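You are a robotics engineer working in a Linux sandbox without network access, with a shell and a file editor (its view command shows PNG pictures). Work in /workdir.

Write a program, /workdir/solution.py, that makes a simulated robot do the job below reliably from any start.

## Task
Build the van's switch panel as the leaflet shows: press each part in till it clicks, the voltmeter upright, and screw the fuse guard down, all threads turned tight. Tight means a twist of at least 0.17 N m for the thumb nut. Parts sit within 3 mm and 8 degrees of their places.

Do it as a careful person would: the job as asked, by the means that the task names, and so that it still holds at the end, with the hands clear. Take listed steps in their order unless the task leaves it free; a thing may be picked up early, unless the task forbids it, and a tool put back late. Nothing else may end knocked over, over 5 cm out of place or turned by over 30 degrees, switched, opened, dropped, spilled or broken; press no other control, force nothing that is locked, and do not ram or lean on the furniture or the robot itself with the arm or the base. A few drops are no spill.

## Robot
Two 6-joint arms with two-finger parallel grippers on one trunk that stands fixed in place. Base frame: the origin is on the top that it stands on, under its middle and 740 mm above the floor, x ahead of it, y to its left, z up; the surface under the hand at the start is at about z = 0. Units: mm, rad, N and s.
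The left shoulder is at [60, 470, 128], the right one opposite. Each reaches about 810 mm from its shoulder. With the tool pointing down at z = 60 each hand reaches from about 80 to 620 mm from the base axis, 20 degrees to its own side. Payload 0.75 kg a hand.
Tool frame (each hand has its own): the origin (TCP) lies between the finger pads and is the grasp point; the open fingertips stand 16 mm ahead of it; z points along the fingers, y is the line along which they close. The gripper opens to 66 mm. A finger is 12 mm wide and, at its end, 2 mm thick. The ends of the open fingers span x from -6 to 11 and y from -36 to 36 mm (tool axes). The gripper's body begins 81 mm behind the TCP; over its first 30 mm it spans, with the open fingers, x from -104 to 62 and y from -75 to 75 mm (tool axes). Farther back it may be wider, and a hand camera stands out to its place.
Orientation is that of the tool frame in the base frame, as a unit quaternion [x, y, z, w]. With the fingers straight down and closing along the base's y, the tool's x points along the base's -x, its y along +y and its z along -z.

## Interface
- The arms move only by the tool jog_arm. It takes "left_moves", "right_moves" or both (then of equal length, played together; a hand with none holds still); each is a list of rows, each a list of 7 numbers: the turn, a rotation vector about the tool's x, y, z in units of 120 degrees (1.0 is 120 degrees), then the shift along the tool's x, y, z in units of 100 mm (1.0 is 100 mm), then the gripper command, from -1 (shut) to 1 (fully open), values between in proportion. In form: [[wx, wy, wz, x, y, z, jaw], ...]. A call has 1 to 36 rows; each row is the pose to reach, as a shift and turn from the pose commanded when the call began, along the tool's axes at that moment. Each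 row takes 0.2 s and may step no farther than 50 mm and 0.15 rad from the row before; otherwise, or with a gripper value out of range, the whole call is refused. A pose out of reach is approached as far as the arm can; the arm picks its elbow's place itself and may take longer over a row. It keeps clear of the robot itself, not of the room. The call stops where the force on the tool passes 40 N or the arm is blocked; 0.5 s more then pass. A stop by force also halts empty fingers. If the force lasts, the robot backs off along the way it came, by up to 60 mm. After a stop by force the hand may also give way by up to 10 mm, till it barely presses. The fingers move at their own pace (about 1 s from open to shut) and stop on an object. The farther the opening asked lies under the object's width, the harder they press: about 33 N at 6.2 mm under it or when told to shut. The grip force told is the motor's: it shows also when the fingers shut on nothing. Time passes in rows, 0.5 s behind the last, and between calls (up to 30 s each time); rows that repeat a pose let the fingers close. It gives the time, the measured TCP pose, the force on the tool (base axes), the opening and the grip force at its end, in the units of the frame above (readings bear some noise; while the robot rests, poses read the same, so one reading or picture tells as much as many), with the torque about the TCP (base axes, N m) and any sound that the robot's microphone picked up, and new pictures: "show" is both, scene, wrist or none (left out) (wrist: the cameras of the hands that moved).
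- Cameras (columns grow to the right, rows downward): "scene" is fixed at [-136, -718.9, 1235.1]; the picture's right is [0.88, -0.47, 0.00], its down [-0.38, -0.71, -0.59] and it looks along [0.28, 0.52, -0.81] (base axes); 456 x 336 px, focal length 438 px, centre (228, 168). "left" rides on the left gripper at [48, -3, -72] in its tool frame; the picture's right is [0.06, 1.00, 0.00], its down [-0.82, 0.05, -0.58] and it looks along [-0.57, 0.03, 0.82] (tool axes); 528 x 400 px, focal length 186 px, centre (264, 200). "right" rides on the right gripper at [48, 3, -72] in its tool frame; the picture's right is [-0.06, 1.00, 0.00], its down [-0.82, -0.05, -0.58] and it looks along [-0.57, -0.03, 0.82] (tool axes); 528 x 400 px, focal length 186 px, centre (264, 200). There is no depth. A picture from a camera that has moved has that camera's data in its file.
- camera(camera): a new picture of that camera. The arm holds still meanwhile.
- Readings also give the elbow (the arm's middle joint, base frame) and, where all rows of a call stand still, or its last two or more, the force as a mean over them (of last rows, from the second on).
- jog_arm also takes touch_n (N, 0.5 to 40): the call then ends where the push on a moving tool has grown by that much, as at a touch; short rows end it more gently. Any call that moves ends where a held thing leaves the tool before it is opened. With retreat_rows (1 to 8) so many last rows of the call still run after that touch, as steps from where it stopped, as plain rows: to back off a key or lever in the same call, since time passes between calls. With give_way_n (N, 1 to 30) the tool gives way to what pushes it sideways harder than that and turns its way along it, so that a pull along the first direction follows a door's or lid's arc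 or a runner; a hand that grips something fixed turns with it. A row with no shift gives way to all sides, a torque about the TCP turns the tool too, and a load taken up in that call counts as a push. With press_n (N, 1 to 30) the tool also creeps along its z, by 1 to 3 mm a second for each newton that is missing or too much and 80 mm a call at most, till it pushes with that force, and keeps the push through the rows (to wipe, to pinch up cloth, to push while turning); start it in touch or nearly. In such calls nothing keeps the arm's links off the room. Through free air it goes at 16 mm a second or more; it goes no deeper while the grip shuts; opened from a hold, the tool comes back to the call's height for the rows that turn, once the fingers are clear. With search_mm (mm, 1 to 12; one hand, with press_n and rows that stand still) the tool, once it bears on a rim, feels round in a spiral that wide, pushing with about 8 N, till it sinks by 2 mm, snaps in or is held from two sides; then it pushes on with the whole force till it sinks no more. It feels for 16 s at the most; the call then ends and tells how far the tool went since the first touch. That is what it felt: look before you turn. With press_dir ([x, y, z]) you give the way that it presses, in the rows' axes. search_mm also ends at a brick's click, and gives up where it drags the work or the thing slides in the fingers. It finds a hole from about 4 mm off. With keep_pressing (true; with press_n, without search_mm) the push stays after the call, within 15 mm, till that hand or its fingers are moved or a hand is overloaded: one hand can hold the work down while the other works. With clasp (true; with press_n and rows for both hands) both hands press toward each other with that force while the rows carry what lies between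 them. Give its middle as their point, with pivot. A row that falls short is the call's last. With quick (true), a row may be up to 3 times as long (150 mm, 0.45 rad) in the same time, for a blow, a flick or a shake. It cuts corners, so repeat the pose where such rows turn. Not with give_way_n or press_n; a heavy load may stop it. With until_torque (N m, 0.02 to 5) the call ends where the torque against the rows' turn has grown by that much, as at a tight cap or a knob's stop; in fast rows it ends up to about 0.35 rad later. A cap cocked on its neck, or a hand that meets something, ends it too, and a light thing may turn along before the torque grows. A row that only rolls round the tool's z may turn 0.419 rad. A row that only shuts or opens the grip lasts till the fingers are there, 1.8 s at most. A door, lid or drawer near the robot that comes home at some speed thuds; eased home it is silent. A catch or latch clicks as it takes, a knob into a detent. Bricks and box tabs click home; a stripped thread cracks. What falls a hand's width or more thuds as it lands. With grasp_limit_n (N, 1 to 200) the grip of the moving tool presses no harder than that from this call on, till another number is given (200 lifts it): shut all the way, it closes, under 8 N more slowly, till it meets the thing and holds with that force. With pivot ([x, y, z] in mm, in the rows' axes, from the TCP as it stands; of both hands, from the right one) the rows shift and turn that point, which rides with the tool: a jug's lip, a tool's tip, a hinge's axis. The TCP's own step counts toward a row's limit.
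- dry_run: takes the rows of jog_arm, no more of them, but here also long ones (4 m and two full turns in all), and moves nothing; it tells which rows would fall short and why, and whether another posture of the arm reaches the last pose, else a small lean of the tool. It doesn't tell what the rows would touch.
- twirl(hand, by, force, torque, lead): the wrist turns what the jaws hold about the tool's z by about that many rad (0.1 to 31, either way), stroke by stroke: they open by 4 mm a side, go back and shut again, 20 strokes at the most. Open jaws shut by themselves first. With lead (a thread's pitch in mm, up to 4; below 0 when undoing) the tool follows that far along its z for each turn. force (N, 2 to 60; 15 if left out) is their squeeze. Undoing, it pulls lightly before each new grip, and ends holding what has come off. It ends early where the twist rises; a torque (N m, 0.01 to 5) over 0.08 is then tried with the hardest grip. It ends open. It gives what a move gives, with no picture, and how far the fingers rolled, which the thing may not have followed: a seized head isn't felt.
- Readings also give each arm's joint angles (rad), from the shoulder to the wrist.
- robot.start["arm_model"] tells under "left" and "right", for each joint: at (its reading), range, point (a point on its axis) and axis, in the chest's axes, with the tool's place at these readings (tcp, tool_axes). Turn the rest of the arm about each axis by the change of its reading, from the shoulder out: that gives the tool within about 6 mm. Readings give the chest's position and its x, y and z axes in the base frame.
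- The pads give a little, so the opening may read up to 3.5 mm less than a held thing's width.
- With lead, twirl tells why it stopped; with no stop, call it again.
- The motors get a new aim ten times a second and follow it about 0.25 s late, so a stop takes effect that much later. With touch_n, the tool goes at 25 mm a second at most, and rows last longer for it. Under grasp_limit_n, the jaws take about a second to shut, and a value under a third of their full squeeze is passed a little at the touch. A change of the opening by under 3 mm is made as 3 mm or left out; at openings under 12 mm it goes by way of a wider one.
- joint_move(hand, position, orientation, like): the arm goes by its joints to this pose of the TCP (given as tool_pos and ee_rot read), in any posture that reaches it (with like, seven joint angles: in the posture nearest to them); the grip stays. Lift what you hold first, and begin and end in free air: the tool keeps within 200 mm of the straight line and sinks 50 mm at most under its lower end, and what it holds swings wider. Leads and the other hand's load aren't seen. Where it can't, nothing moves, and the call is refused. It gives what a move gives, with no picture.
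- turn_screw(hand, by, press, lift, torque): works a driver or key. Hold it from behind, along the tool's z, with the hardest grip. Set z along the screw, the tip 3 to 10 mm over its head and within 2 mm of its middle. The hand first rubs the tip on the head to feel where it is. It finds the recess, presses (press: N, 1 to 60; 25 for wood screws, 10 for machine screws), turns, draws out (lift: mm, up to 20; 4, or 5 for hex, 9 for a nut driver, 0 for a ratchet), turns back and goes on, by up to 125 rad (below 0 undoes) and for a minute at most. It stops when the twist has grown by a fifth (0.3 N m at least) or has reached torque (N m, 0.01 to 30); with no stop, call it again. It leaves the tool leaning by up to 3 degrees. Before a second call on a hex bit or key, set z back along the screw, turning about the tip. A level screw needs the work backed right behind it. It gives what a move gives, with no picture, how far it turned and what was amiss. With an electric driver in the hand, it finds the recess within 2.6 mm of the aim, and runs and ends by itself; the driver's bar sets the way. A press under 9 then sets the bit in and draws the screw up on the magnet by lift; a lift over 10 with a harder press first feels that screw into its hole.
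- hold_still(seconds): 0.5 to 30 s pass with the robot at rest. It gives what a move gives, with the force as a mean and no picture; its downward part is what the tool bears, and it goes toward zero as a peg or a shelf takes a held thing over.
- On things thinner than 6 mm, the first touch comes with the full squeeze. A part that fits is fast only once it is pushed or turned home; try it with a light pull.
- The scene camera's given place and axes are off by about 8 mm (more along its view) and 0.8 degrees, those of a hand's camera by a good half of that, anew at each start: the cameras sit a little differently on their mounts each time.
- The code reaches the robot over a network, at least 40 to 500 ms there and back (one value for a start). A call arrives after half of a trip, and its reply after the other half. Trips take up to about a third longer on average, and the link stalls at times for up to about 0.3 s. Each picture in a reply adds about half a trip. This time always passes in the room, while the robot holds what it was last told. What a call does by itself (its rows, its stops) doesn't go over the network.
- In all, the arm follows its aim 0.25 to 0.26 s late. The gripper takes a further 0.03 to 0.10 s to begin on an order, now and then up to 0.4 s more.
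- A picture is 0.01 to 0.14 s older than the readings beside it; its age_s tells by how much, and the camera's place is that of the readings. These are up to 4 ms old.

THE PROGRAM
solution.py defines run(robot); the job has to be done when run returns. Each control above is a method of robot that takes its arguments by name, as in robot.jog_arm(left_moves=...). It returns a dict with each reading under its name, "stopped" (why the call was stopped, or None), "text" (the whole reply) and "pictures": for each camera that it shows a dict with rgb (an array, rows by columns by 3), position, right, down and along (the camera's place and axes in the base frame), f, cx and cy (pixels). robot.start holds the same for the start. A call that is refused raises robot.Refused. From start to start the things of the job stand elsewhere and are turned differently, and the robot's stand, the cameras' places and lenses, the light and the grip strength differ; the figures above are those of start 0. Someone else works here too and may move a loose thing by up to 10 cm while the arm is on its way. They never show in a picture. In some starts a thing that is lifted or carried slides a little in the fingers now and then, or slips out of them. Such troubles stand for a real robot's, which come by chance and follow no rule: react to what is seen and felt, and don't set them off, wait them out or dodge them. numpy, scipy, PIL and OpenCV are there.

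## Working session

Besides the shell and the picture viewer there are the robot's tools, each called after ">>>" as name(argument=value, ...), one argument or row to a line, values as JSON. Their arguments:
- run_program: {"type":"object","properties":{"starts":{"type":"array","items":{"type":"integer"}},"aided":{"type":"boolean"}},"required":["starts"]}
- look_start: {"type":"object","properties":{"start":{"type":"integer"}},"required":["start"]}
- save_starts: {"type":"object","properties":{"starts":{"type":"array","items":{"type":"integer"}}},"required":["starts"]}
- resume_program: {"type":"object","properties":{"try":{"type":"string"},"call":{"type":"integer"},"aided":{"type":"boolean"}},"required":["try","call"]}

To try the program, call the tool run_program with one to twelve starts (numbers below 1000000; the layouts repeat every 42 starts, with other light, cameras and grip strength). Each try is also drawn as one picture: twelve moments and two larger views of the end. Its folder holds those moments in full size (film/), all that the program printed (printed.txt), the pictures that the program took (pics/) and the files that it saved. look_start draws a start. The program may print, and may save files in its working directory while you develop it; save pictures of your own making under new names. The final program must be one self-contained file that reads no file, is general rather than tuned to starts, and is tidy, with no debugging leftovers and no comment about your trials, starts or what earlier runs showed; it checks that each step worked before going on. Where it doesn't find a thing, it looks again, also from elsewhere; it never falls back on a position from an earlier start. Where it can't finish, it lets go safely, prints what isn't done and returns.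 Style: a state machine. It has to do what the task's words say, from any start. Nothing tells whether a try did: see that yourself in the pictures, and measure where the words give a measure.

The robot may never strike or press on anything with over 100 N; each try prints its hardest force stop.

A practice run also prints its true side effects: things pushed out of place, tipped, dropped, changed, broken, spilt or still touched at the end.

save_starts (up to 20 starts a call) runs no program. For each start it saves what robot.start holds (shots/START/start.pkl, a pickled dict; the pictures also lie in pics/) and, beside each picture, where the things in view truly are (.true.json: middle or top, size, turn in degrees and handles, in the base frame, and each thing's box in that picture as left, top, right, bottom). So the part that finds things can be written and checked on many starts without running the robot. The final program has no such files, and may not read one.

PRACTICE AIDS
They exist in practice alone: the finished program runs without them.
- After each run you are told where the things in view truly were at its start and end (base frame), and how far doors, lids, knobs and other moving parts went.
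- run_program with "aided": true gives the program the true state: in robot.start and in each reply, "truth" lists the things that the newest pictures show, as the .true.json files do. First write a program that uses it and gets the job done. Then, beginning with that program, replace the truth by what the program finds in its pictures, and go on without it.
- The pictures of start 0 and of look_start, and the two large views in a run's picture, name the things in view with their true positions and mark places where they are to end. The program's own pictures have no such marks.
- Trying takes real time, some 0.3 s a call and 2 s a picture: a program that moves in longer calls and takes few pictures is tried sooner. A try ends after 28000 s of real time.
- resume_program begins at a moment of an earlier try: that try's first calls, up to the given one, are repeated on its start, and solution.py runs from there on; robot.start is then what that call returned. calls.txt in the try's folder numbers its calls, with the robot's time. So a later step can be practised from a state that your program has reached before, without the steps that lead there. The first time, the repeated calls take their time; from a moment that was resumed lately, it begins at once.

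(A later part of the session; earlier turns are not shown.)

```bash
cd /workdir && cat src/c_scene.py src/d_view.py src/e_survey.py
```

```text
# ----------------------------------------------------------------------------------------------
# What is in the way
# ----------------------------------------------------------------------------------------------

SIDE_MARGIN = 1.5


def finger_balls():
    """Balls (x, y, z, radius) that cover the finger on the +y side, with y counted from its pad."""
    balls = []
    for back in (0, 3, 6, 10, 15, 21, 28, 36, 46, 58, 72, 86):
        taper = min(back, 55)
        for x in np.linspace(-2.4 - 0.36 * taper, 8.2 + 0.26 * taper, 4):
            balls += [(x, y, FINGERTIP - back, 0.07 * back) for y in (0.1 * taper, 2.2 + 0.38 * back)]
    return np.array(balls)


def body_balls():
    """Balls that cover the gripper's body, its camera and the wrist, in the tool's frame."""
    blocks = (((-24, 20), (-67, 67), (-92, -89)), ((52, 54), (0, 0), (-86, -80)),
              ((-96, -30), (-15, 15), (-122, -89)))
    balls = [(*point, 16) for block in blocks
             for point in itertools.product(*(np.linspace(a, b, int((b - a) / 16) + 2) for a, b in block))]
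    return np.unique(balls + [(0, 0, z, 55) for z in (-140, -170, -200)], axis=0)


FINGER_BALLS, BODY_BALLS = finger_balls(), body_balls()


def finger_pair(opening):
    finger = FINGER_BALLS + (0, opening / 2, 0, 0)
    return np.vstack([finger, finger * (1, -1, 1, 1)])


def moved(frame, balls):
    return np.c_[carry(frame, balls[:, :3]), balls[:, 3]]


class Scene:
    """Placed solids, to keep clear of and to see things against."""

    def __init__(self, bodies):
        self.bodies = bodies
        self.axes = np.array([place[:3, :3] for place, _ in bodies])
        self.middles = np.array([carry(place, solid.middle) for place, solid in bodies])
        self.round = np.array([isinstance(solid, Drum) for _, solid in bodies])
        self.halves = np.array([solid.half for _, solid in bodies]) + SIDE_MARGIN * (abs(self.axes[:, 2]) < 0.9)

    def gaps(self, points, chosen):
        local = abs(np.matmul(points - self.middles[chosen, None], self.axes[chosen]))
        drums = self.round[chosen]
        local[drums, :, 0], local[drums, :, 1] = np.hypot(local[drums, :, 0], local[drums, :, 1]), -1e3
        beyond = local - self.halves[chosen, None]
        return np.sqrt((np.maximum(beyond, 0) ** 2).sum(2)) + np.minimum(beyond.max(2), 0)

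    def slack(self, balls, enough=20.0):
        """The least gap between any ball and any solid, up to what is enough."""
        middle = balls[:, :3].mean(0, keepdims=True)
        extent = (np.linalg.norm(balls[:, :3] - middle, axis=1) + balls[:, 3]).max()
        near = np.flatnonzero(self.gaps(middle, np.arange(len(self.bodies)))[:, 0] < extent + enough)
        return float((self.gaps(balls[:, :3], near) - balls[:, 3]).min(initial=enough))

    def depths(self, eye, rays):
        """How far along each ray each solid begins."""
        return np.array([first_hit([solid], carry(inverse(place), eye), rays @ place[:3, :3])[1]
                         for place, solid in self.bodies])


# ----------------------------------------------------------------------------------------------
# Pictures
# ----------------------------------------------------------------------------------------------

FINGER_OUTLINE = np.array([(19.6, 21.4, -35), (8.1, 3.3, 15), (8.2, 0.5, 16.4), (-2.0, 0.1, 15.6),
                           (-20.4, 5.0, -35), (-24, 3, -55)])


def sample(image, pixels):
    """The image's values at pixel positions, which may come in an array of any shape."""
    flat = (pixels.reshape(-1, 2) - 0.5).astype(np.float32)
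    grid = np.vstack([flat, np.zeros((1024 - len(flat) % 1024, 2), np.float32)])
    values = cv2.remap(image, grid.reshape(-1, 1024, 2), None, cv2.INTER_LINEAR,
                       borderMode=cv2.BORDER_REPLICATE)
    values = values.reshape(-1, *image.shape[2:])[:len(flat)]
    return values.reshape(pixels.shape[:-1] + image.shape[2:])


class View:
    """A hand camera's picture, with the arm's joints and opening when it was taken."""

    def __init__(self, picture, arm):
        self.rgb = np.asarray(picture["rgb"]).astype(np.float32)
        self.focal = picture["f"]
        self.centre = np.array([picture["cx"], picture["cy"]])
        self.arm = arm
        self.joints = arm.joints
        self.opening = arm.opening
        self.tool = arm.tool_at(self.joints)
        self.camera = self.tool @ arm.mount()
        self.free = self.beside_fingers()

    def beside_fingers(self):
        """One where the picture shows the room, zero where it shows the hand."""
        to_camera, (rows, columns) = inverse(self.arm.mount()), self.rgb.shape[:2]
        free = np.zeros((rows, columns), np.uint8)
        free[1:-1, 1:-1] = 1
        for side, border in ((-1, -columns), (1, 2 * columns)):
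            outline = self.pixels(carry(to_camera, (FINGER_OUTLINE + (0, self.opening / 2, 0)) * (1, side, 1)))
            outline = np.vstack([outline, (outline[-1, 0], rows), (border, rows), (border, outline[0, 1])])
            cv2.fillPoly(free, [np.round((outline - 0.5) * 16).astype(np.int32)], 0, shift=4)
        return cv2.erode(free, np.ones((3, 3))).astype(np.float32)

    def pixels(self, seen):
        """The pixels of points that are given in the camera's frame."""
        return self.centre + self.focal * seen[..., :2] / np.maximum(seen[..., 2:], 1.0)

    def project(self, points):
        return self.pixels(carry(inverse(self.camera), points))

    def rays(self, pixels):
        flat = (np.asarray(pixels, float) - self.centre) / self.focal
        return np.concatenate([flat, np.ones_like(flat[..., :1])], -1) @ self.camera[:3, :3].T

    def across(self, seen, along):
        """Pixels of edge points in the camera's frame, and the edge's direction and normal there."""
        pixels = self.pixels(seen)
        tangents = unit(self.pixels(seen + 0.1 * along) - pixels)
        return pixels, tangents, np.c_[-tangents[:, 1], tangents[:, 0]]

    def slopes(self, seen, normals):
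        """How pixels move along their normals as points in the camera's frame move."""
        depth = seen[:, 2:]
        return self.focal / depth * np.c_[normals, -(normals * seen[:, :2]).sum(1, keepdims=True) / depth]


def profiles(image, pixels, tangents, normals, reach):
    """Offsets across edges, every half pixel, and the image's values a pixel before and after each."""
    steps = np.arange(-reach - 1, reach + 1.01, 0.5)
    line = pixels[:, None] + steps[:, None] * normals[:, None]
    values = sum(sample(image, line + side * tangents[:, None]) for side in (-1, 0, 1)) / 3
    return steps[2:-2], values[:, :-4], values[:, 4:]


def strongest(steps, strength, reach):
    """Offset and height of each profile's best peak, near ones preferred; no peak gives zero."""
    rows = np.arange(len(strength))
    best = (strength * np.exp(-0.5 * (steps / reach) ** 2)).argmax(1).clip(1, len(steps) - 2)
    before, peak, after = (strength[rows, best + i] for i in (-1, 0, 1))
    fine = np.clip(0.5 * (before - after) / np.minimum(before - 2 * peak + after, -1e-6), -1, 1)
    return steps[best] + 0.5 * fine, np.where((peak >= before) & (peak >= after), peak, 0)


# ----------------------------------------------------------------------------------------------
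# The console as a landmark
# ----------------------------------------------------------------------------------------------

def rectangle_marks(x, y, size_x, size_y, bright_side, spacing=3.0):
    marks = []
    for nx, ny in ((1, 0), (-1, 0), (0, 1), (0, -1)):
        span = (size_y if nx else size_x) - 2
        count = max(1, int(span / spacing))
        for t in ((np.arange(count) + 0.5) / count - 0.5) * span:
            marks.append([(x + nx * size_x / 2 + abs(ny) * t, y + ny * size_y / 2 + abs(nx) * t, FACE),
                          (ny, nx, 0), (bright_side * nx, bright_side * ny, 0)])
    return marks


def circle_marks(x, y, diameter):
    angles = np.linspace(0, 2 * np.pi, 28, endpoint=False)
    return [[(x + diameter / 2 * c, y + diameter / 2 * s, FACE), (-s, c, 0), (c, s, 0)]
            for c, s in zip(np.cos(angles), np.sin(angles))]


def face_marks():
    """Points on the edges of the console's face, each with its edge's direction and its white side."""
    marks = rectangle_marks(0, 0, *CONSOLE, -1, spacing=5.0)
    for y in COLUMNS:
        marks += rectangle_marks(ROCKER_ROW, y, *ROCKER_HOLE, 1)
        marks += rectangle_marks(6.4, y, 3.3, 31.2, 1) + rectangle_marks(-16.6, y, 3.3, 23.8, 1)
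    for x, y in ROUND_HOLES.values():
        marks += circle_marks(x, y, ROUND_HOLE)
    return np.array(marks)


def finger_marks(opening):
    """Points on the fingers' outlines in the tool's frame, in the same form."""
    marks = []
    for tip, root, bright, parts in ((1, 0, (1, 0, 0), np.linspace(0.05, 0.5, 20)),
                                     (2, 3, (0, -1, 0), np.linspace(0.2, 0.7, 6)),
                                     (3, 4, (0, -1, 0), np.linspace(0.05, 0.5, 20))):
        start, along = FINGER_OUTLINE[tip] + (0, opening / 2, 0), FINGER_OUTLINE[root] - FINGER_OUTLINE[tip]
        marks += [[start + t * along, unit(along), bright] for t in parts]
    return np.vstack([marks, np.multiply(marks, (1, -1, 1))])


FACE_MARKS = face_marks()


def find_console(view):
    """Where the console lies in the view's frame, by its pattern alone: (score, pose)."""
    x, y = np.meshgrid(np.arange(-93, 94, 6.0), np.arange(-177, 178, 6.0))
    points = np.c_[x.ravel(), y.ravel(), np.full(x.size, FACE)]
    x, y = points[:, 0], points[:, 1]
    pattern = ((abs(x) < CONSOLE[0] / 2) & (abs(y) < CONSOLE[1] / 2)).astype(float)
    for column in COLUMNS:
        pattern[(abs(x - ROCKER_ROW) < ROCKER_HOLE[0] / 2) & (abs(y - column) < ROCKER_HOLE[1] / 2)] = -0.3
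        pattern[(abs(x - FUSE_ROW) < 6) & (abs(y - column) < 12.5)] = 0
    for hole_x, hole_y in ROUND_HOLES.values():
        pattern[np.hypot(x - hole_x, y - hole_y) < ROUND_HOLE / 2] = -0.3
    white = cv2.GaussianBlur(view.rgb.min(2), (0, 0), 2)

    def best_of(centre, yaws, spans, step):
        places = np.array([(a, b, 0) for a in np.arange(-spans[0], spans[0] + 1, step)
                           for b in np.arange(-spans[1], spans[1] + 1, step)]) + centre
        found = []
        for yaw in yaws:
            pixels = view.project(carry(turn_deg(2, yaw), points) + places[:, None])
            shown, seen = sample(view.free, pixels), sample(white, pixels)
            count = shown.sum(1, keepdims=True) + 1e-6
            seen = seen - (seen * shown).sum(1, keepdims=True) / count
            wanted = pattern - (pattern * shown).sum(1, keepdims=True) / count
            score = (seen * wanted * shown).sum(1) / np.sqrt(
                (seen ** 2 * shown).sum(1) * (wanted ** 2 * shown).sum(1) + 1e-6)
            score *= np.minimum(1, 2 * count[:, 0] / len(points))
            found.append((score.max(), yaw, places[score.argmax()]))
        return max(found, key=lambda item: item[0])

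    _, yaw, place = best_of(np.zeros(3), range(-20, 21, 5), (100, 160), 10)
    score, yaw, place = best_of(place, yaw + np.arange(-4, 5, 2), (9, 9), 3)
    return score, shift(*place) @ turn_deg(2, yaw)


def sight_marks(view, marks, camera, free, reach):
    """The camera's pose by known dark-to-light edges, and its covariance; None if they do not fit."""
    white, bloom, enough = view.rgb.min(2), 0.0, min(45, len(marks) // 3)
    points, along, bright = marks.transpose(1, 0, 2)
    trust = np.diag([3e4, 3e4, 3e4, 0.5, 0.5, 0.5, 20.0]) / reach ** 2
    for width in [w for w in (14, 10, 8, 6, 4, 3, 2, 2) if w <= reach]:
        seen = carry(inverse(camera), points)
        pixels, tangents, normals = view.across(seen, along @ camera[:3, :3])
        whiter = view.pixels(seen + 0.1 * bright @ camera[:3, :3]) - pixels
        normals *= np.sign((whiter * normals).sum(1, keepdims=True))
        steps, before, after = profiles(white, pixels, tangents, normals, width)
        offsets, strength = strongest(steps, after - before, width)
        good = (profiles(free, pixels, tangents, normals, width + 1)[1].min(1) > 0.99) & (strength > 25)
        good &= seen[:, 2] > 20
        if good.sum() < enough:
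            return None
        found, normals = (pixels + offsets[:, None] * normals)[good], normals[good]
        for _ in range(4):
            seen = carry(inverse(camera), points[good])
            errors = ((found - view.pixels(seen)) * normals).sum(1) - bloom
            slopes = view.slopes(seen, normals)
            jacobian = np.c_[np.cross(slopes, seen), -slopes, np.ones(len(seen))]
            weights = 1 / (1 + (5 * errors / width) ** 2) ** 2
            normal = jacobian.T @ (jacobian * weights[:, None]) + trust
            step = np.linalg.solve(normal, jacobian.T @ (weights * errors))
            camera, bloom = camera @ nudge(step), bloom + step[6]
    if (abs(errors) < 0.7).sum() < max(enough, 0.6 * len(errors)):
        return None
    return camera, np.linalg.inv(normal)[:6, :6]


# ----------------------------------------------------------------------------------------------
# Keeping track of the parts
# ----------------------------------------------------------------------------------------------

MAP_PITCH = 4.0
MAP = np.stack(np.meshgrid(np.arange(-290, 270, MAP_PITCH), np.arange(-590, 590, MAP_PITCH), [0.0],
                           indexing="ij"), -1)[:, :, 0]
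MAP[..., 2] = floor_height(MAP + (0, 0, 100))
FAINT_FIT, GOOD_FIT = 0.12, 0.3


def paint_maps(paints, looks, height, anywhere):
    """For each paint, the mean evidence of it at a height above each spot of the bench.

    Unless the search is to go anywhere, it leaves out the console and what is seen against unknown things.
    """
    points = MAP + (0, 0, height)
    total, count = np.zeros((len(paints), *MAP.shape[:2])), np.full(MAP.shape[:2], 0.3)
    for look in looks:
        pixels = look.view.project(points)
        seen = look.open_to(points) & (np.linalg.norm(points - look.view.camera[:3, 3], axis=-1) < 480)
        seen &= anywhere | (MAP[..., 2] < FACE) & (look.at(look.backdrop, pixels, 2) != ANY)
        total[:, seen] += look.evidence([PAINT_NAMES.index(paint) for paint in paints], pixels[seen])
        count += seen
    return total / count


def peaks(image, least, apart):
    """The map's cells at which an image has its high points, highest first."""
    tops = (image >= cv2.dilate(image, np.ones((2 * apart + 1,) * 2))) & (image > least)
    return sorted(map(tuple, np.argwhere(tops)), key=lambda cell: -image[cell])


def nearest_looks(looks, spot, count=4):
    seeing = [look for look in looks if look.open_to(spot[None], 15)[0]]
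    return sorted(seeing, key=lambda look: length(look.view.camera[:3, 3] - spot))[:count]


def find_guard(part, looks):
    """The clear guard's pose, by a search for a strip of its size, and the fit's quality."""
    shown = paint_maps(["clear"], looks, 18, bool(part.picks))[0].clip(-0.4, 1)
    x, y = np.meshgrid(*[np.arange(-32, 33) * MAP_PITCH] * 2, indexing="ij")
    found = []
    for yaw in np.radians(np.arange(0, 180, 3)):
        along, across = abs(x * np.cos(yaw) + y * np.sin(yaw)), abs(y * np.cos(yaw) - x * np.sin(yaw))
        strip, around = ((along < GUARD[0] / 2 + extra) & (across < GUARD[1] / 2 + extra) for extra in (0, 12))
        score = cv2.filter2D(shown, -1, (1.0 * strip - 0.5 * (around & ~strip)) / strip.sum())
        cell = np.unravel_index(score.argmax(), score.shape)
        found.append((score[cell], shift(*MAP[cell] + (0, 0, 9)) @ turn(2, yaw)))
    return fit_guard(part, settled(part, max(found, key=lambda item: item[0])[1]), looks)


def fit_guard(part, place, looks):
    """The guard's pose near a given one, and the fit's quality: that of its edges, if its tint shows between them."""
    ends = [carry(place, (x, 0, 9)) for x in (-80, 0, 80)]
    looks = list({id(look): look for end in ends for look in nearest_looks(looks, end, 3)}.values())
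    if not looks:
        return place, 0.0
    place, edges = max((refine(part, place @ shift(x, 0, 0), looks, (6, 4, 4, 3, 2, 1.5), (0.01, 0.1, 0.1, 10, 10, 3))
                        for x in (-14, -7, 0, 7, 14)), key=lambda fit: fit[1])
    top = carry(place, [(x, y, 9) for x in range(-80, 81, 8) for y in (-6, 6)])
    tint = np.concatenate([look.evidence([PAINT_NAMES.index("clear")], look.view.project(top[look.open_to(top)]))[0]
                           for look in looks] + [[0]]).mean()
    return place, min(edges, 1.5 * tint)


class Bench:
    """The furniture, and the parts as they were last seen."""

    def __init__(self, robot_foot):
        self.fixed = furniture(robot_foot)
        self.parts = kit()

    def bodies(self, *without):
        return [body for part in self.parts if part.place is not None and part not in without for body in part.bodies()]

    def scene(self, *without):
        return Scene(self.fixed + self.bodies(*without))

    def loose(self):
        return [part for part in self.parts if not part.done and part.place is not None]

    def lost(self):
        return [part for part in self.parts if not part.done and part.place is None]

    def looks(self, views):
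        return [Look(view, self.scene(*self.loose())) for view in views]

    def amid_others(self, part, looks):
        return [look.including(self.bodies(part)) for look in looks]

    def refit(self, part, looks):
        """A part's pose near where it was last seen, and the fit's quality."""
        looks, spot = self.amid_others(part, looks), part.place[:3, 3]
        if part.kind == "guard":
            fits = [fit_guard(part, part.place, looks)]
        else:
            looks = nearest_looks(looks, spot)
            fits = [polish(part, [part.place], looks, Match(part, spot, looks, 36)), fit_near(part, spot, looks)]
        if length((part.place - part.seat)[:2, 3]) < 15:
            fits.append(fit_at_seat(part, looks))
        return max(fits, key=lambda fit: fit[1])

    def confirm(self, part, looks, least):
        """Corrects a part's pose by close looks; it is lost if they show nothing or another part there."""
        place, quality = self.refit(part, looks)
        #dev dev.fit('close', part, place, self.amid_others(part, looks), quality, place[:3, 3] - part.place[:3, 3], round(lean(place[:3, 2])))
        if quality < least:
            part.decoys.append(part.place[:3, 3])
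        part.place = place if quality > least else None
        looks = self.amid_others(part, looks)
        for other in self.parts:
            if part.place is not None and not other.done and other.kind == part.kind != "nut" and other is not part:
                if judge(other, place, looks, Match(other, place[:3, 3], looks, 36))[1] > quality + 0.04:
                    #dev log('it is the', other.name)
                    part.place, other.place = other.place, place
                    return self.confirm(other, looks, least)

    def review(self, looks, *besides):
        """Marks as lost the parts that are no longer where some looks should show them."""
        for part in self.loose():
            spot = part.place[:3, 3]
            near = [look for look in nearest_looks(self.amid_others(part, looks), spot)
                    if length(look.view.camera[:3, 3] - spot) < 280]
            if part not in besides and len(near) > 1 and part.kind != "guard":
                if Match(part, spot, near).quality(part.place) < 0.1:
                    place, quality = self.refit(part, looks)
                    #dev log('review', part.name, round(quality, 2), place[:3, 3] - spot)
                    part.place = place if quality > GOOD_FIT else None

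    def discover(self, looks, least):
        """Finds lost parts among what the looks show and the known things do not explain."""
        looks, missing = [look.including(self.bodies()) for look in looks], []
        while self.lost() != missing:
            missing = self.lost()
            for kinds in (("rocker", "module"), ("nut", "knob"), ("fuse",), ("guard",)):
                wanted = [part for part in self.lost() if part.kind in kinds]
                for quality, part, place in sorted(self.candidates(wanted, looks), key=lambda fit: -fit[0]):
                    if quality > least and part.place is None and self.unclaimed(part, place[:3, 3]):
                        #dev log('found', part.name, round(quality, 2), place[:3, 3], round(lean(place[:3, 2])))
                        part.place = place
                        for look in looks:
                            look.add(part.bodies())

    def unclaimed(self, part, spot):
        """Whether a spot is neither another part's nor one where close looks did not show this part."""
        return (all(length(other.place[:3, 3] - spot) > 9 + other.half[1] for other in self.loose())
                and sum(length(decoy - spot) < 20 for decoy in part.decoys) < 2)

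    def candidates(self, parts, looks):
        """Fits of some parts at the spots that show most of their colours: (quality, part, pose)."""
        fits = []
        for colour, kind in sorted({(part.colour, part.kind) for part in parts}):
            alike = [part for part in parts if (part.colour, part.kind) == (colour, kind)]
            if kind == "guard":
                place, quality = find_guard(alike[0], looks)
                return [(quality, alike[0], place)]
            size, paints = alike[0].half[2], [colour] + ["white"] * (colour == "black" and kind == "module")
            heights, anywhere = (4, 10) if kind == "fuse" else (size, 2 * size), any(part.picks for part in alike)
            layers = [cv2.GaussianBlur(paint_maps(paints, looks, height, anywhere).max(0).clip(0), (0, 0),
                                       size / 2 / MAP_PITCH) for height in heights]
            spots = [MAP[cell] + (0, 0, heights[np.argmax([layer[cell] for layer in layers])])
                     for cell in peaks(np.max(layers, axis=0), 0.12, 4)]
            for part in alike:
                for spot in [spot for spot in spots if self.unclaimed(part, spot)][:2 + 2 * len(alike) + 4 * anywhere]:
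                    place, quality = fit_near(part, spot, nearest_looks(looks, spot))
                    fits.append((quality, part, place))
        return fits


def console_error(look, point):
    """By how much the console, near a point, lies off where the arm's readings put it."""
    view = look.view
    heights = view.camera[2, 3] + look.depth * look.rays[..., 2]
    clear = cv2.resize((heights < FACE + 1).astype(np.uint8), view.free.shape[::-1]) * view.free
    found = sight_marks(view, FACE_MARKS, view.camera, clear, 3)
    if found is None:
        return np.zeros(3)
    camera, spread_ = found
    seen = carry(inverse(camera), point)
    slopes = camera[:3, :3] @ np.c_[np.cross(np.eye(3), seen).T, np.eye(3)]
    return np.linalg.solve(np.eye(3) + slopes @ spread_ @ slopes.T / 0.8 ** 2, carry(view.camera, seen) - point)
```

```bash
cd /workdir && cat src/f_arm.py src/g_look.py
```

```text
# ----------------------------------------------------------------------------------------------
# One arm: calibration and motion
# ----------------------------------------------------------------------------------------------

ROW_TURN, ROW_SHIFT, ROWS_PER_CALL = np.radians(120), 100.0, 36
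FRICTION_LAG = np.radians([0.27, 0.11, 0.47, 0.15, 0.10, 0.34])
LOAD_LAG = np.radians([0.0, 0.07, 0.0, 0.0, 0.0, 0.0])
SAG = np.radians([0.0, 0.143, 0.14, 0.8, 0.6, 0.0])
STIFFNESS = np.array([150, 210, 215, 45, 58, 15])
CONSOLE_AHEAD, CROSSING_HEIGHT, PARK = 340.0, 52.0, (-110, 400, 230)
STROKE = 5.5
ERROR_SPREAD = np.r_[np.radians([8, 0.7, 0.7, 3, 2]), np.radians([0.6, 0.6, 4]), 5, 5, 5, 200, 200, 5]
SIGHT_NOISE = np.diag(np.r_[np.radians([0.07] * 3), 0.2, 0.2, 0.2] ** 2)


def read_pose(reply, name):
    return pose(Rotation.from_quat(reply[name + "_ee_rot"]).as_matrix(), reply[name + "_tool_pos"])


class Arm:
    """Turns poses in the bench frame into the robot's rows, and its readings back into poses."""

    def __init__(self, robot, name, sounds):
        self.robot, self.name, self.sounds = robot, name, sounds
        self.side = 1 if name == "left" else -1
        self.linkage = Linkage(name, robot.start)
        picture = robot.start["pictures"][name]
        camera = pose(np.array([picture["right"], picture["down"], picture["along"]]).T, picture["position"])
        self.given_mount = nudge(difference(read_pose(robot.start, name), camera))
        self.offsets = np.zeros(6)
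        self.mount_error = np.zeros(6)
        self.base = np.array([-CONSOLE_AHEAD, 0, 0])
        self.sightings = []
        self.jaw = 1.0
        self.trim = np.zeros(6)
        self.load = np.zeros((0, 4))
        self.take_readings(robot.start)
        self.aim = self.joints - self.sag(self.joints)

    # -- what the arm knows of itself

    def take_readings(self, reply):
        self.reply = reply
        self.joints = self.linkage.sharpened(np.delete(reply[self.name + "_joint angles"], 2), read_pose(reply, self.name))
        self.opening = reply[self.name + "_opening"]
        self.force, self.moment = np.array(reply[self.name + "_ft_force"]), np.array(reply[self.name + "_moment"])
        self.listen(reply)

    def tool_at(self, q):
        return shift(*self.base) @ self.linkage.tool(q + self.offsets)

    @property
    def tool(self):
        return self.tool_at(self.joints)

    @property
    def tips(self):
        return carry(self.tool, (PAD_MIDDLE, 0, FINGERTIP))

    @property
    def twist(self):
        """The torque that resists a roll of the hand."""
        return float(-self.moment @ self.tool[:3, 2])

    def mount(self):
        return self.given_mount @ nudge(self.mount_error)

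    def posture(self, tool, opening=FULL_OPENING):
        """The joint angles for a tool pose, with the wrist bent the usual way; None if out of range."""
        for q in self.linkage.solutions(shift(*-self.base) @ tool)[:1]:
            q = wrap(q - self.offsets)
            if self.linkage.room(q) > 0.06 and q[4] > 0.25 and not self.linkage.too_near_foot(q, opening):
                return q
        return None

    def parked(self):
        return self.posture(shift(*np.multiply(PARK, (1, self.side, 1))) @ DOWN)

    def posture_near(self, tool, q):
        found = self.linkage.nearest(shift(*-self.base) @ tool, q + self.offsets)
        return None if found is None else found - self.offsets

    def calibrate(self):
        """Fits the joints' offsets, the camera's mount and the arm's place to all sightings."""
        start = np.r_[self.offsets[:5], self.mount_error, self.base]
        expected = np.r_[np.zeros(11), self.base[:2], 0]
        weights = [np.linalg.inv(np.linalg.cholesky(spread + SIGHT_NOISE)) for _, _, spread in self.sightings]

        def misfit(values):
            self.offsets = np.r_[values[:5], self.offsets[5]]
            self.mount_error, self.base = values[5:11], values[11:]
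            mount = self.mount()
            errors = [weight @ difference(camera, self.tool_at(q) @ mount)
                      for (q, camera, _), weight in zip(self.sightings, weights)]
            return np.r_[np.ravel(errors), (values - expected) / ERROR_SPREAD]

        best = least_squares(misfit, start, x_scale=ERROR_SPREAD, loss="soft_l1", f_scale=2.0)
        return float(np.sqrt(np.mean(misfit(best.x) ** 2)))

    def sight(self, view, reach):
        found = sight_marks(view, FACE_MARKS, view.camera, view.free, reach)
        if found is not None:
            self.sightings.append((view.joints, *found))
        return found is not None

    def find_finger_roll(self, views):
        """Sets the last joint's offset so that the fingertips in the pictures lie along the tool's y."""
        blend = copy.copy(views[0])
        blend.rgb = np.mean([view.rgb for view in views], axis=0)
        found = sight_marks(blend, finger_marks(blend.opening), self.mount(), np.ones_like(blend.free), 10)
        if found is None:
            raise Setback(f"the {self.name} camera does not show the fingers where they belong")
        tips = np.array([(PAD_MIDDLE, side * blend.opening / 2, FINGERTIP) for side in (-1, 1)])
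        eye, rays = self.mount()[:3, 3], carry(inverse(found[0]), tips) @ self.mount()[:3, :3].T
        tips = eye + rays * (FINGERTIP - eye[2]) / rays[:, 2:]
        roll = heading(tips[1] - tips[0]) - np.pi / 2
        self.offsets[5] += self.linkage.sense * roll
        self.mount_error = difference(self.given_mount, turn(2, -roll) @ self.mount())

    def pause(self, seconds):
        self.take_readings(self.robot.hold_still(seconds=seconds))

    def listen(self, reply):
        self.sounds += str(reply.get("heard", "")).split()

    def look(self):
        reply = self.robot.camera(camera=self.name)
        self.listen(reply)
        return View(reply["pictures"][self.name], self)

    # -- rows

    def sag(self, q):
        return SAG * self.linkage.weight_torques(q)

    def lag(self, q):
        return FRICTION_LAG + LOAD_LAG * abs(self.linkage.weight_torques(q))

    def aims(self, path):
        """Aims that lead a path by what friction and weight will hold the joints back."""
        q, aims = self.joints, []
        lead = np.clip(self.aim - self.trim + self.sag(q) - q, -self.lag(q), self.lag(q))
        for target in path:
            lag = self.lag(target)
            lead = np.clip(lead + 40 * (target - q), -lag, lag)
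            aims.append(target + lead - self.sag(target) + self.trim)
            q = target
        return aims

    def send(self, aims, look=False, row_turn=0.135, **options):
        """Plays aims as rows, one to a row or more where a row would be too long; gives a picture if asked."""
        queue = []
        for last, aim in itertools.pairwise([self.aim, *aims]):
            step = difference(self.linkage.tool(last), self.linkage.tool(aim))
            count = int(max(length(step[:3]) / row_turn, length(step[3:]) / 45)) + 1
            queue += [last + (aim - last) * (i + 1) / count for i in range(count)]
        while queue:
            now, queue = queue[:ROWS_PER_CALL], queue[ROWS_PER_CALL:]
            start = self.linkage.tool(self.aim)
            steps = [difference(start, self.linkage.tool(aim)) for aim in now]
            rows = [np.r_[step[:3] / ROW_TURN, step[3:] / ROW_SHIFT, self.jaw].round(9).tolist() for step in steps]
            show = "wrist" if look and not queue else "none"
            self.take_readings(self.robot.jog_arm(**{self.name + "_moves": rows}, show=show, **options))
            self.aim = now[-1]
            #dev dev.short(self)
            if self.reply["stopped"]:
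                self.infer_aim()
                if "until_torque" in options:
                    return None
                raise Setback(f"the {self.name} arm was stopped: {self.reply['stopped']}")
            if "out of reach" in self.reply["text"] and abs(self.joints - self.aim).max() > 0.05:
                self.reset_aim()
                raise Setback(f"the {self.name} arm fell short of its aim")
        return View(self.reply["pictures"][self.name], self) if look else None

    def follow(self, path, look=False):
        """Goes through joint postures and comes to rest in the last."""
        aims = self.aims(path)
        return self.send(aims + aims[-1:] * (2 if look else 1), look)

    def swing(self, start, end):
        """The postures on the way by the joints."""
        count = int(np.abs(end - start).max() / 0.1) + 2
        return [start + (end - start) * t for t in (1 - np.cos(np.linspace(0, np.pi, count + 3)[1:])) / 2]

    def line(self, q, end, step=12.0):
        """The postures on the straight way from a posture to a tool pose; None if there is none."""
        start = self.tool_at(q)
        way = difference(start, end)
        count = int(max(length(way[3:]) / step, length(way[:3]) / 0.1)) + 1
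        path = []
        for i in range(count):
            following = self.posture_near(start @ nudge(way * (i + 1) / count), q)
            if following is None or self.linkage.room(following) < 0.03 or np.abs(following - q).max() > 0.35:
                return None
            q = following
            path.append(q)
        return path

    def slack(self, scene, q, opening=None, enough=20.0, laden=True):
        """The least gap between the scene and the forearm, the hand and what it holds."""
        frames = [shift(*self.base) @ frame for frame in self.linkage.frames(q + self.offsets)]
        fingers = finger_pair(self.opening if opening is None else opening)
        forearm = np.array([(x, 0, 0, 50) for x in range(0, 300, 50)])
        groups = (moved(frames[-1], np.vstack([fingers, self.load]) if laden else fingers),
                  moved(frames[-1], BODY_BALLS), moved(frames[2], forearm))
        return min(scene.slack(group, enough) for group in groups)

    def lowest(self, q):
        """The height of the lowest point of the fingers and of what they hold."""
        return moved(self.tool_at(q), np.vstack([finger_pair(self.opening), self.load]))[:, 2].min()

    def raised(self, q, height):
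        """A posture with the hand higher up: straight above, or else by the shoulder alone."""
        above = self.posture_near(shift(0, 0, height) @ self.tool_at(q), q)
        if above is not None and self.linkage.room(above) > 0.03 and above[4] > 0.2:
            return above
        return q - (0, height / 500, 0, 0, 0, 0)

    def travel(self, scene, goal, look=False):
        """Goes to a posture by the joints, with the hand raised and led round as far as the way needs it."""
        ends = [(self.tool_at(q)[:2, 3], self.slack(scene, q) - 2) for q in (self.joints, goal)]

        def room(q):
            """The room that a posture has, and the room that is wanted: less near an end that is cramped."""
            here = self.tool_at(q)[:2, 3]
            return self.slack(scene, q), min(14, *(slack + 0.2 * max(length(here - spot) - 25, 0) for spot, slack in ends))

        ways = []
        far = length((self.tool_at(goal) - self.tool)[:3, 3]) > 40
        for detour, height in itertools.product(([], [self.parked()]), (0, 40, 80, 130, 200)):
            first, last = (self.raised(q, max(height, far * (CROSSING_HEIGHT - self.lowest(q)))) for q in (self.joints, goal))
            stops = [self.joints, first, *detour, last, goal]
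            path = [q for start, end in itertools.pairwise(stops) if np.abs(end - start).max() > 0.01
                    for q in self.swing(start, end)] + [goal]
            slacks, wanted = np.transpose([room(start + (end - start) * t)
                                           for start, end in itertools.pairwise([self.joints] + path) for t in (0.5, 1)])
            if (slacks >= np.minimum(wanted, 3)).all():
                ways.append(((slacks - wanted).min(), path))
            if (slacks >= wanted).all():
                break
        if not ways:
            raise Setback(f"the {self.name} arm finds no free way")
        _, path = max(ways, key=lambda way: way[0])
        self.trim = np.zeros(6)
        return self.follow(path, look)

    def glide(self, end, step=12.0):
        path = self.line(self.joints, end, step)
        if path is None:
            raise Setback(f"the {self.name} arm cannot go straight there")
        self.follow(path)

    def withdraw(self, way):
        """Moves the hand off by a shift in the bench frame, or else upwards, and sets its aim right."""
        path = self.line(self.joints, shift(*way) @ self.tool, 6)
        self.follow(path or self.swing(self.joints, self.raised(self.joints, length(way))))
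        self.reset_aim()

    def miss(self, tool):
        """How far the fingertips, and what they hold, are from where a tool pose would have them."""
        points = np.vstack([[(PAD_MIDDLE, y, z) for y in (-15, 15) for z in (5, 30)], self.load[:, :3]])
        return float(np.linalg.norm(carry(tool, points) - carry(self.tool, points), axis=1).max())

    def settle(self, tool, within=0.7, tries=4):
        """Corrects the aim, in free air, until the tool has come to a pose that it was sent to."""
        target = self.posture_near(tool, self.joints)
        for _ in range(tries):
            if self.miss(tool) < within:
                break
            self.trim = np.clip(self.trim + 0.8 * (target - self.joints), -0.03, 0.03)
            self.follow([target])

    def relax(self):
        """Aims at where the tool is, so that it neither creeps nor strains against anything."""
        self.trim = np.zeros(6)
        self.send([self.joints - self.sag(self.joints)])

    def open_to(self, opening):
        """Sets the opening for the rows to come."""
        self.jaw = float(np.clip(2 * opening / FULL_OPENING - 1, -1, 1))

    def set_jaw(self, opening):
        self.open_to(opening)
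        self.send([self.aim] * 2)

    def grip(self):
        """Shuts the fingers gently, and then with their whole force."""
        self.open_to(0)
        for limit in (7, 200):
            self.send([self.aim] * 2, grasp_limit_n=limit)

    def reset_aim(self, q=None):
        """Sets the aim in free air, to a posture or to stay put, by the one call that takes an absolute pose."""
        q = self.joints - self.sag(self.joints) if q is None else q
        tool = self.linkage.tool(q)
        self.take_readings(self.robot.joint_move(
            hand=self.name, position=tool[:3, 3].tolist(), like=np.insert(q, 2, 0).tolist(),
            orientation=Rotation.from_matrix(tool[:3, :3]).as_quat().tolist()))
        self.aim, self.trim = q, np.zeros(6)

    # -- in touch with things

    def give(self, q, point, force):
        """How far beyond a posture the soft joints must aim for a point of the hand to push with a force."""
        points, axes, _ = self.linkage.axes(q + self.offsets)
        return np.cross(axes, point - self.base - points) @ force / 1000 / STIFFNESS

    def lower(self, tool, heights):
        """Lowers the tool through some heights over a pose until it bears; gives the height reached."""
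        for wanted in heights:
            self.glide(shift(0, 0, wanted) @ tool, 2.5)
            height = (self.tool - tool)[2, 3]
            #dev log('lower', round(wanted, 1), (self.tool - tool)[:3, 3], self.force)
            if height > wanted + 1.8:
                break
        return height

    def comes_free(self):
        """Pulls lightly upwards; tells whether the hand, with what it holds, follows."""
        start = self.tool
        self.glide(shift(0, 0, 3.5) @ start, 2)
        #dev log('pull', (self.tool - start)[:3, 3], self.force)
        return (self.tool - start)[2, 3] > 2.1

    def push(self, tools, point, down, left=0):
        """Goes through tool poses, one to a row, while a point of the hand pushes down and left with some forces."""
        path = [self.joints]
        for tool in tools:
            path.append(self.posture_near(tool, path[-1]))
            if path[-1] is None:
                raise Setback(f"the {self.name} arm cannot push there")
        forces = np.transpose(np.broadcast_arrays(np.zeros(len(tools)), left, np.negative(down)))
        self.send([aim + self.give(q, point, force) for aim, q, force in zip(self.aims(path[1:]), path[1:], forces)])

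    def roll(self, angle, step=0.4, **options):
        """Rolls the hand about the tool's z by the last joint alone."""
        count = int(abs(angle) / step) + 1
        aims = [self.aim + np.eye(6)[5] * self.linkage.sense * angle * (i + 1) / count for i in range(count)]
        self.send(aims, row_turn=0.41, **options)

    def spare_roll(self, tool):
        """By how much the hand can roll back from a pose, to have a whole stroke ahead of it."""
        return self.linkage.sense * wrap(self.posture_near(tool, self.joints)[5]) + STROKE / 2

    def wrench(self, wanted):
        """Rolls on in small steps until a twist resists the hand; gives the most that did over two steps."""
        twists, most = [0.0], 0.0
        while len(twists) < 13 and most < wanted:
            self.roll(0.05)
            twists.append(self.twist)
            most = max(most, np.mean(twists[-2:]))
        #dev log('wrench', np.round(twists[1:], 2), self.force, self.opening)
        return most

    def infer_aim(self):
        """Takes the aim from the readings, after a call that has stopped or has moved it by itself."""
        self.aim = self.joints
        if "commanded pose is now the measured one" not in self.reply["text"]:
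            #dev log('AIM UNKNOWN', self.reply['stopped'])
            self.aim = self.joints - self.sag(self.joints) - self.give(self.joints, self.tool[:3, 3], self.force)

    def feel_in(self, radius, force):
        """Presses straight down and feels round until what the hand holds has found its way in."""
        lower = self.posture_near(shift(0, 0, -1) @ self.tool, self.joints)
        down = unit(difference(self.linkage.tool(self.joints), self.linkage.tool(lower))[3:])
        rows = {self.name + "_moves": [[0] * 6 + [self.jaw]] * 2}
        self.take_readings(self.robot.jog_arm(**rows, press_n=force, press_dir=down.tolist(), search_mm=radius))
        self.infer_aim()


# ----------------------------------------------------------------------------------------------
# Where to look from
# ----------------------------------------------------------------------------------------------

CALIBRATION_VIEWS = ((90, 155, 0, 0, 0), (60, 145, 60, 0, 20), (60, 145, -60, 0, -15), (60, 135, -120, 25, 0),
                     (40, 130, -90, 40, 0), (100, 135, 0, 25, 25), (130, 135, 30, -20, 0),
                     (90, 135, 90, 0, -20), (90, 130, -30, 10, -30))


def leaning(towards, degrees, yaw):
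    """The tool's axes when it points down, turned by a yaw and leant so that the hand lies to one side."""
    return turn_deg(2, towards) @ turn_deg(1, degrees) @ turn_deg(2, yaw - towards) @ DOWN


def learn_from(arm, view):
    """Finds the console anywhere in a view and adds it to the arm's sightings; tells whether that worked."""
    score, console = find_console(view)
    view.camera = inverse(console) @ view.camera
    if score < 0.4 or not arm.sight(view, 14):
        return False
    if len(arm.sightings) == 1:
        arm.base = arm.base - console[:3, 3]
    arm.calibrate()
    return True


def calibrate_on_console(arm):
    """Finds the console from above, then looks at it from many postures to learn the arm's errors."""
    arm.sightings, views = [], []
    for x, y in ((-20, 90), (-50, 40), (-20, 160)):
        views.append(arm.follow(arm.swing(arm.joints, arm.posture(shift(x, arm.side * y, 230) @ DOWN)), look=True))
        if learn_from(arm, views[-1]):
            break
    else:
        raise Setback(f"the {arm.name} camera does not find the console")
    for y, z, yaw, sideways, ahead in CALIBRATION_VIEWS:
        q = arm.posture(shift(-15, arm.side * y, z) @ turn_deg(0, -arm.side * sideways) @ turn_deg(1, ahead)
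                        @ turn_deg(2, arm.side * yaw) @ DOWN)
        if q is not None:
            views.append(arm.follow(arm.swing(arm.joints, q), look=True))
            learn_from(arm, views[-1])
    arm.sightings = []
    for view in views:
        view.camera = arm.tool_at(view.joints) @ arm.mount()
        arm.sight(view, 6)
    if len(arm.sightings) < 6 or arm.calibrate() > 2:
        raise Setback(f"the {arm.name} camera's views of the console do not agree")
    arm.find_finger_roll(views)


def survey_postures(arm, round_):
    """Postures from which the camera sees each spot on this arm's side of the bench twice or more.

    Each further round of them looks from other places.
    """
    varied = shift(35 * np.sin(2.1 * round_), 35 * np.sin(1.3 * round_), -25 * (round_ % 3)) @ turn_deg(2, 35 * np.sin(2 * round_))
    stands = ((-130, 60, 0), (-150, 260, 0), (-130, 470, 0), (-30, 330, 90), (20, 480, 0), (30, 300, 0),
              (90, 420, 0), (-10, 400, -90), (-130, 200, -90), (30, 90, 0))
    return [q for x, y, yaw in stands
            if (q := arm.posture(shift(x, arm.side * y, 190) @ varied @ turn_deg(2, arm.side * yaw) @ DOWN)) is not None]


def close_postures(arm, scene, part, round_):
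    """Three postures from which the camera sees a part between the fingers, from well spread directions.

    Each further round of them looks from other directions.
    """
    options, spot, distance = [], part.place[:3, 3], 95.0 if part.kind == "guard" else 55.0
    leans = [(0, 0)] + list(itertools.product(range(0, 360, 60), (18, 36)))
    for (towards, degrees), back in itertools.product(leans, (distance, distance + 35)):
        if len(options) > 14 and degrees != 18:
            continue
        for yaw in range(0, 360, 30):
            tool = shift(*spot) @ turn_deg(2, 23 * round_) @ leaning(towards, degrees, yaw) @ shift(10, 0, -back)
            q = arm.posture(tool)
            if q is not None and abs(q[5]) < 2.8 and arm.slack(scene, q, FULL_OPENING, 12) > 10:
                eye = (tool @ arm.mount())[:3, 3]
                low = spot + [(x, y, -3) for x in (-12, 12) for y in (-12, 12)]
                hidden = (scene.depths(eye, low - eye).min(0) < 0.88).mean()
                cost = 0.004 * degrees + 0.004 * (back - distance) + hidden + 0.02 * abs(lean(unit(eye - spot)) - 28)
                cost += 3 * max(0, q[2] - 2.15)
                options.append((cost, unit(eye - spot), q))
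    chosen = []
    while options and len(chosen) < 3:
        chosen.append(min(options, key=lambda option: option[0] + 0.02 * abs(option[2] - arm.joints).sum()
                          - min([0.7] + [length(option[1] - other[1]) for other in chosen])))
        options = [option for option in options if option is not chosen[-1]]
    return sorted((q for _, _, q in chosen), key=lambda q: q[5] * (1 if arm.joints[5] < 0 else -1))
```

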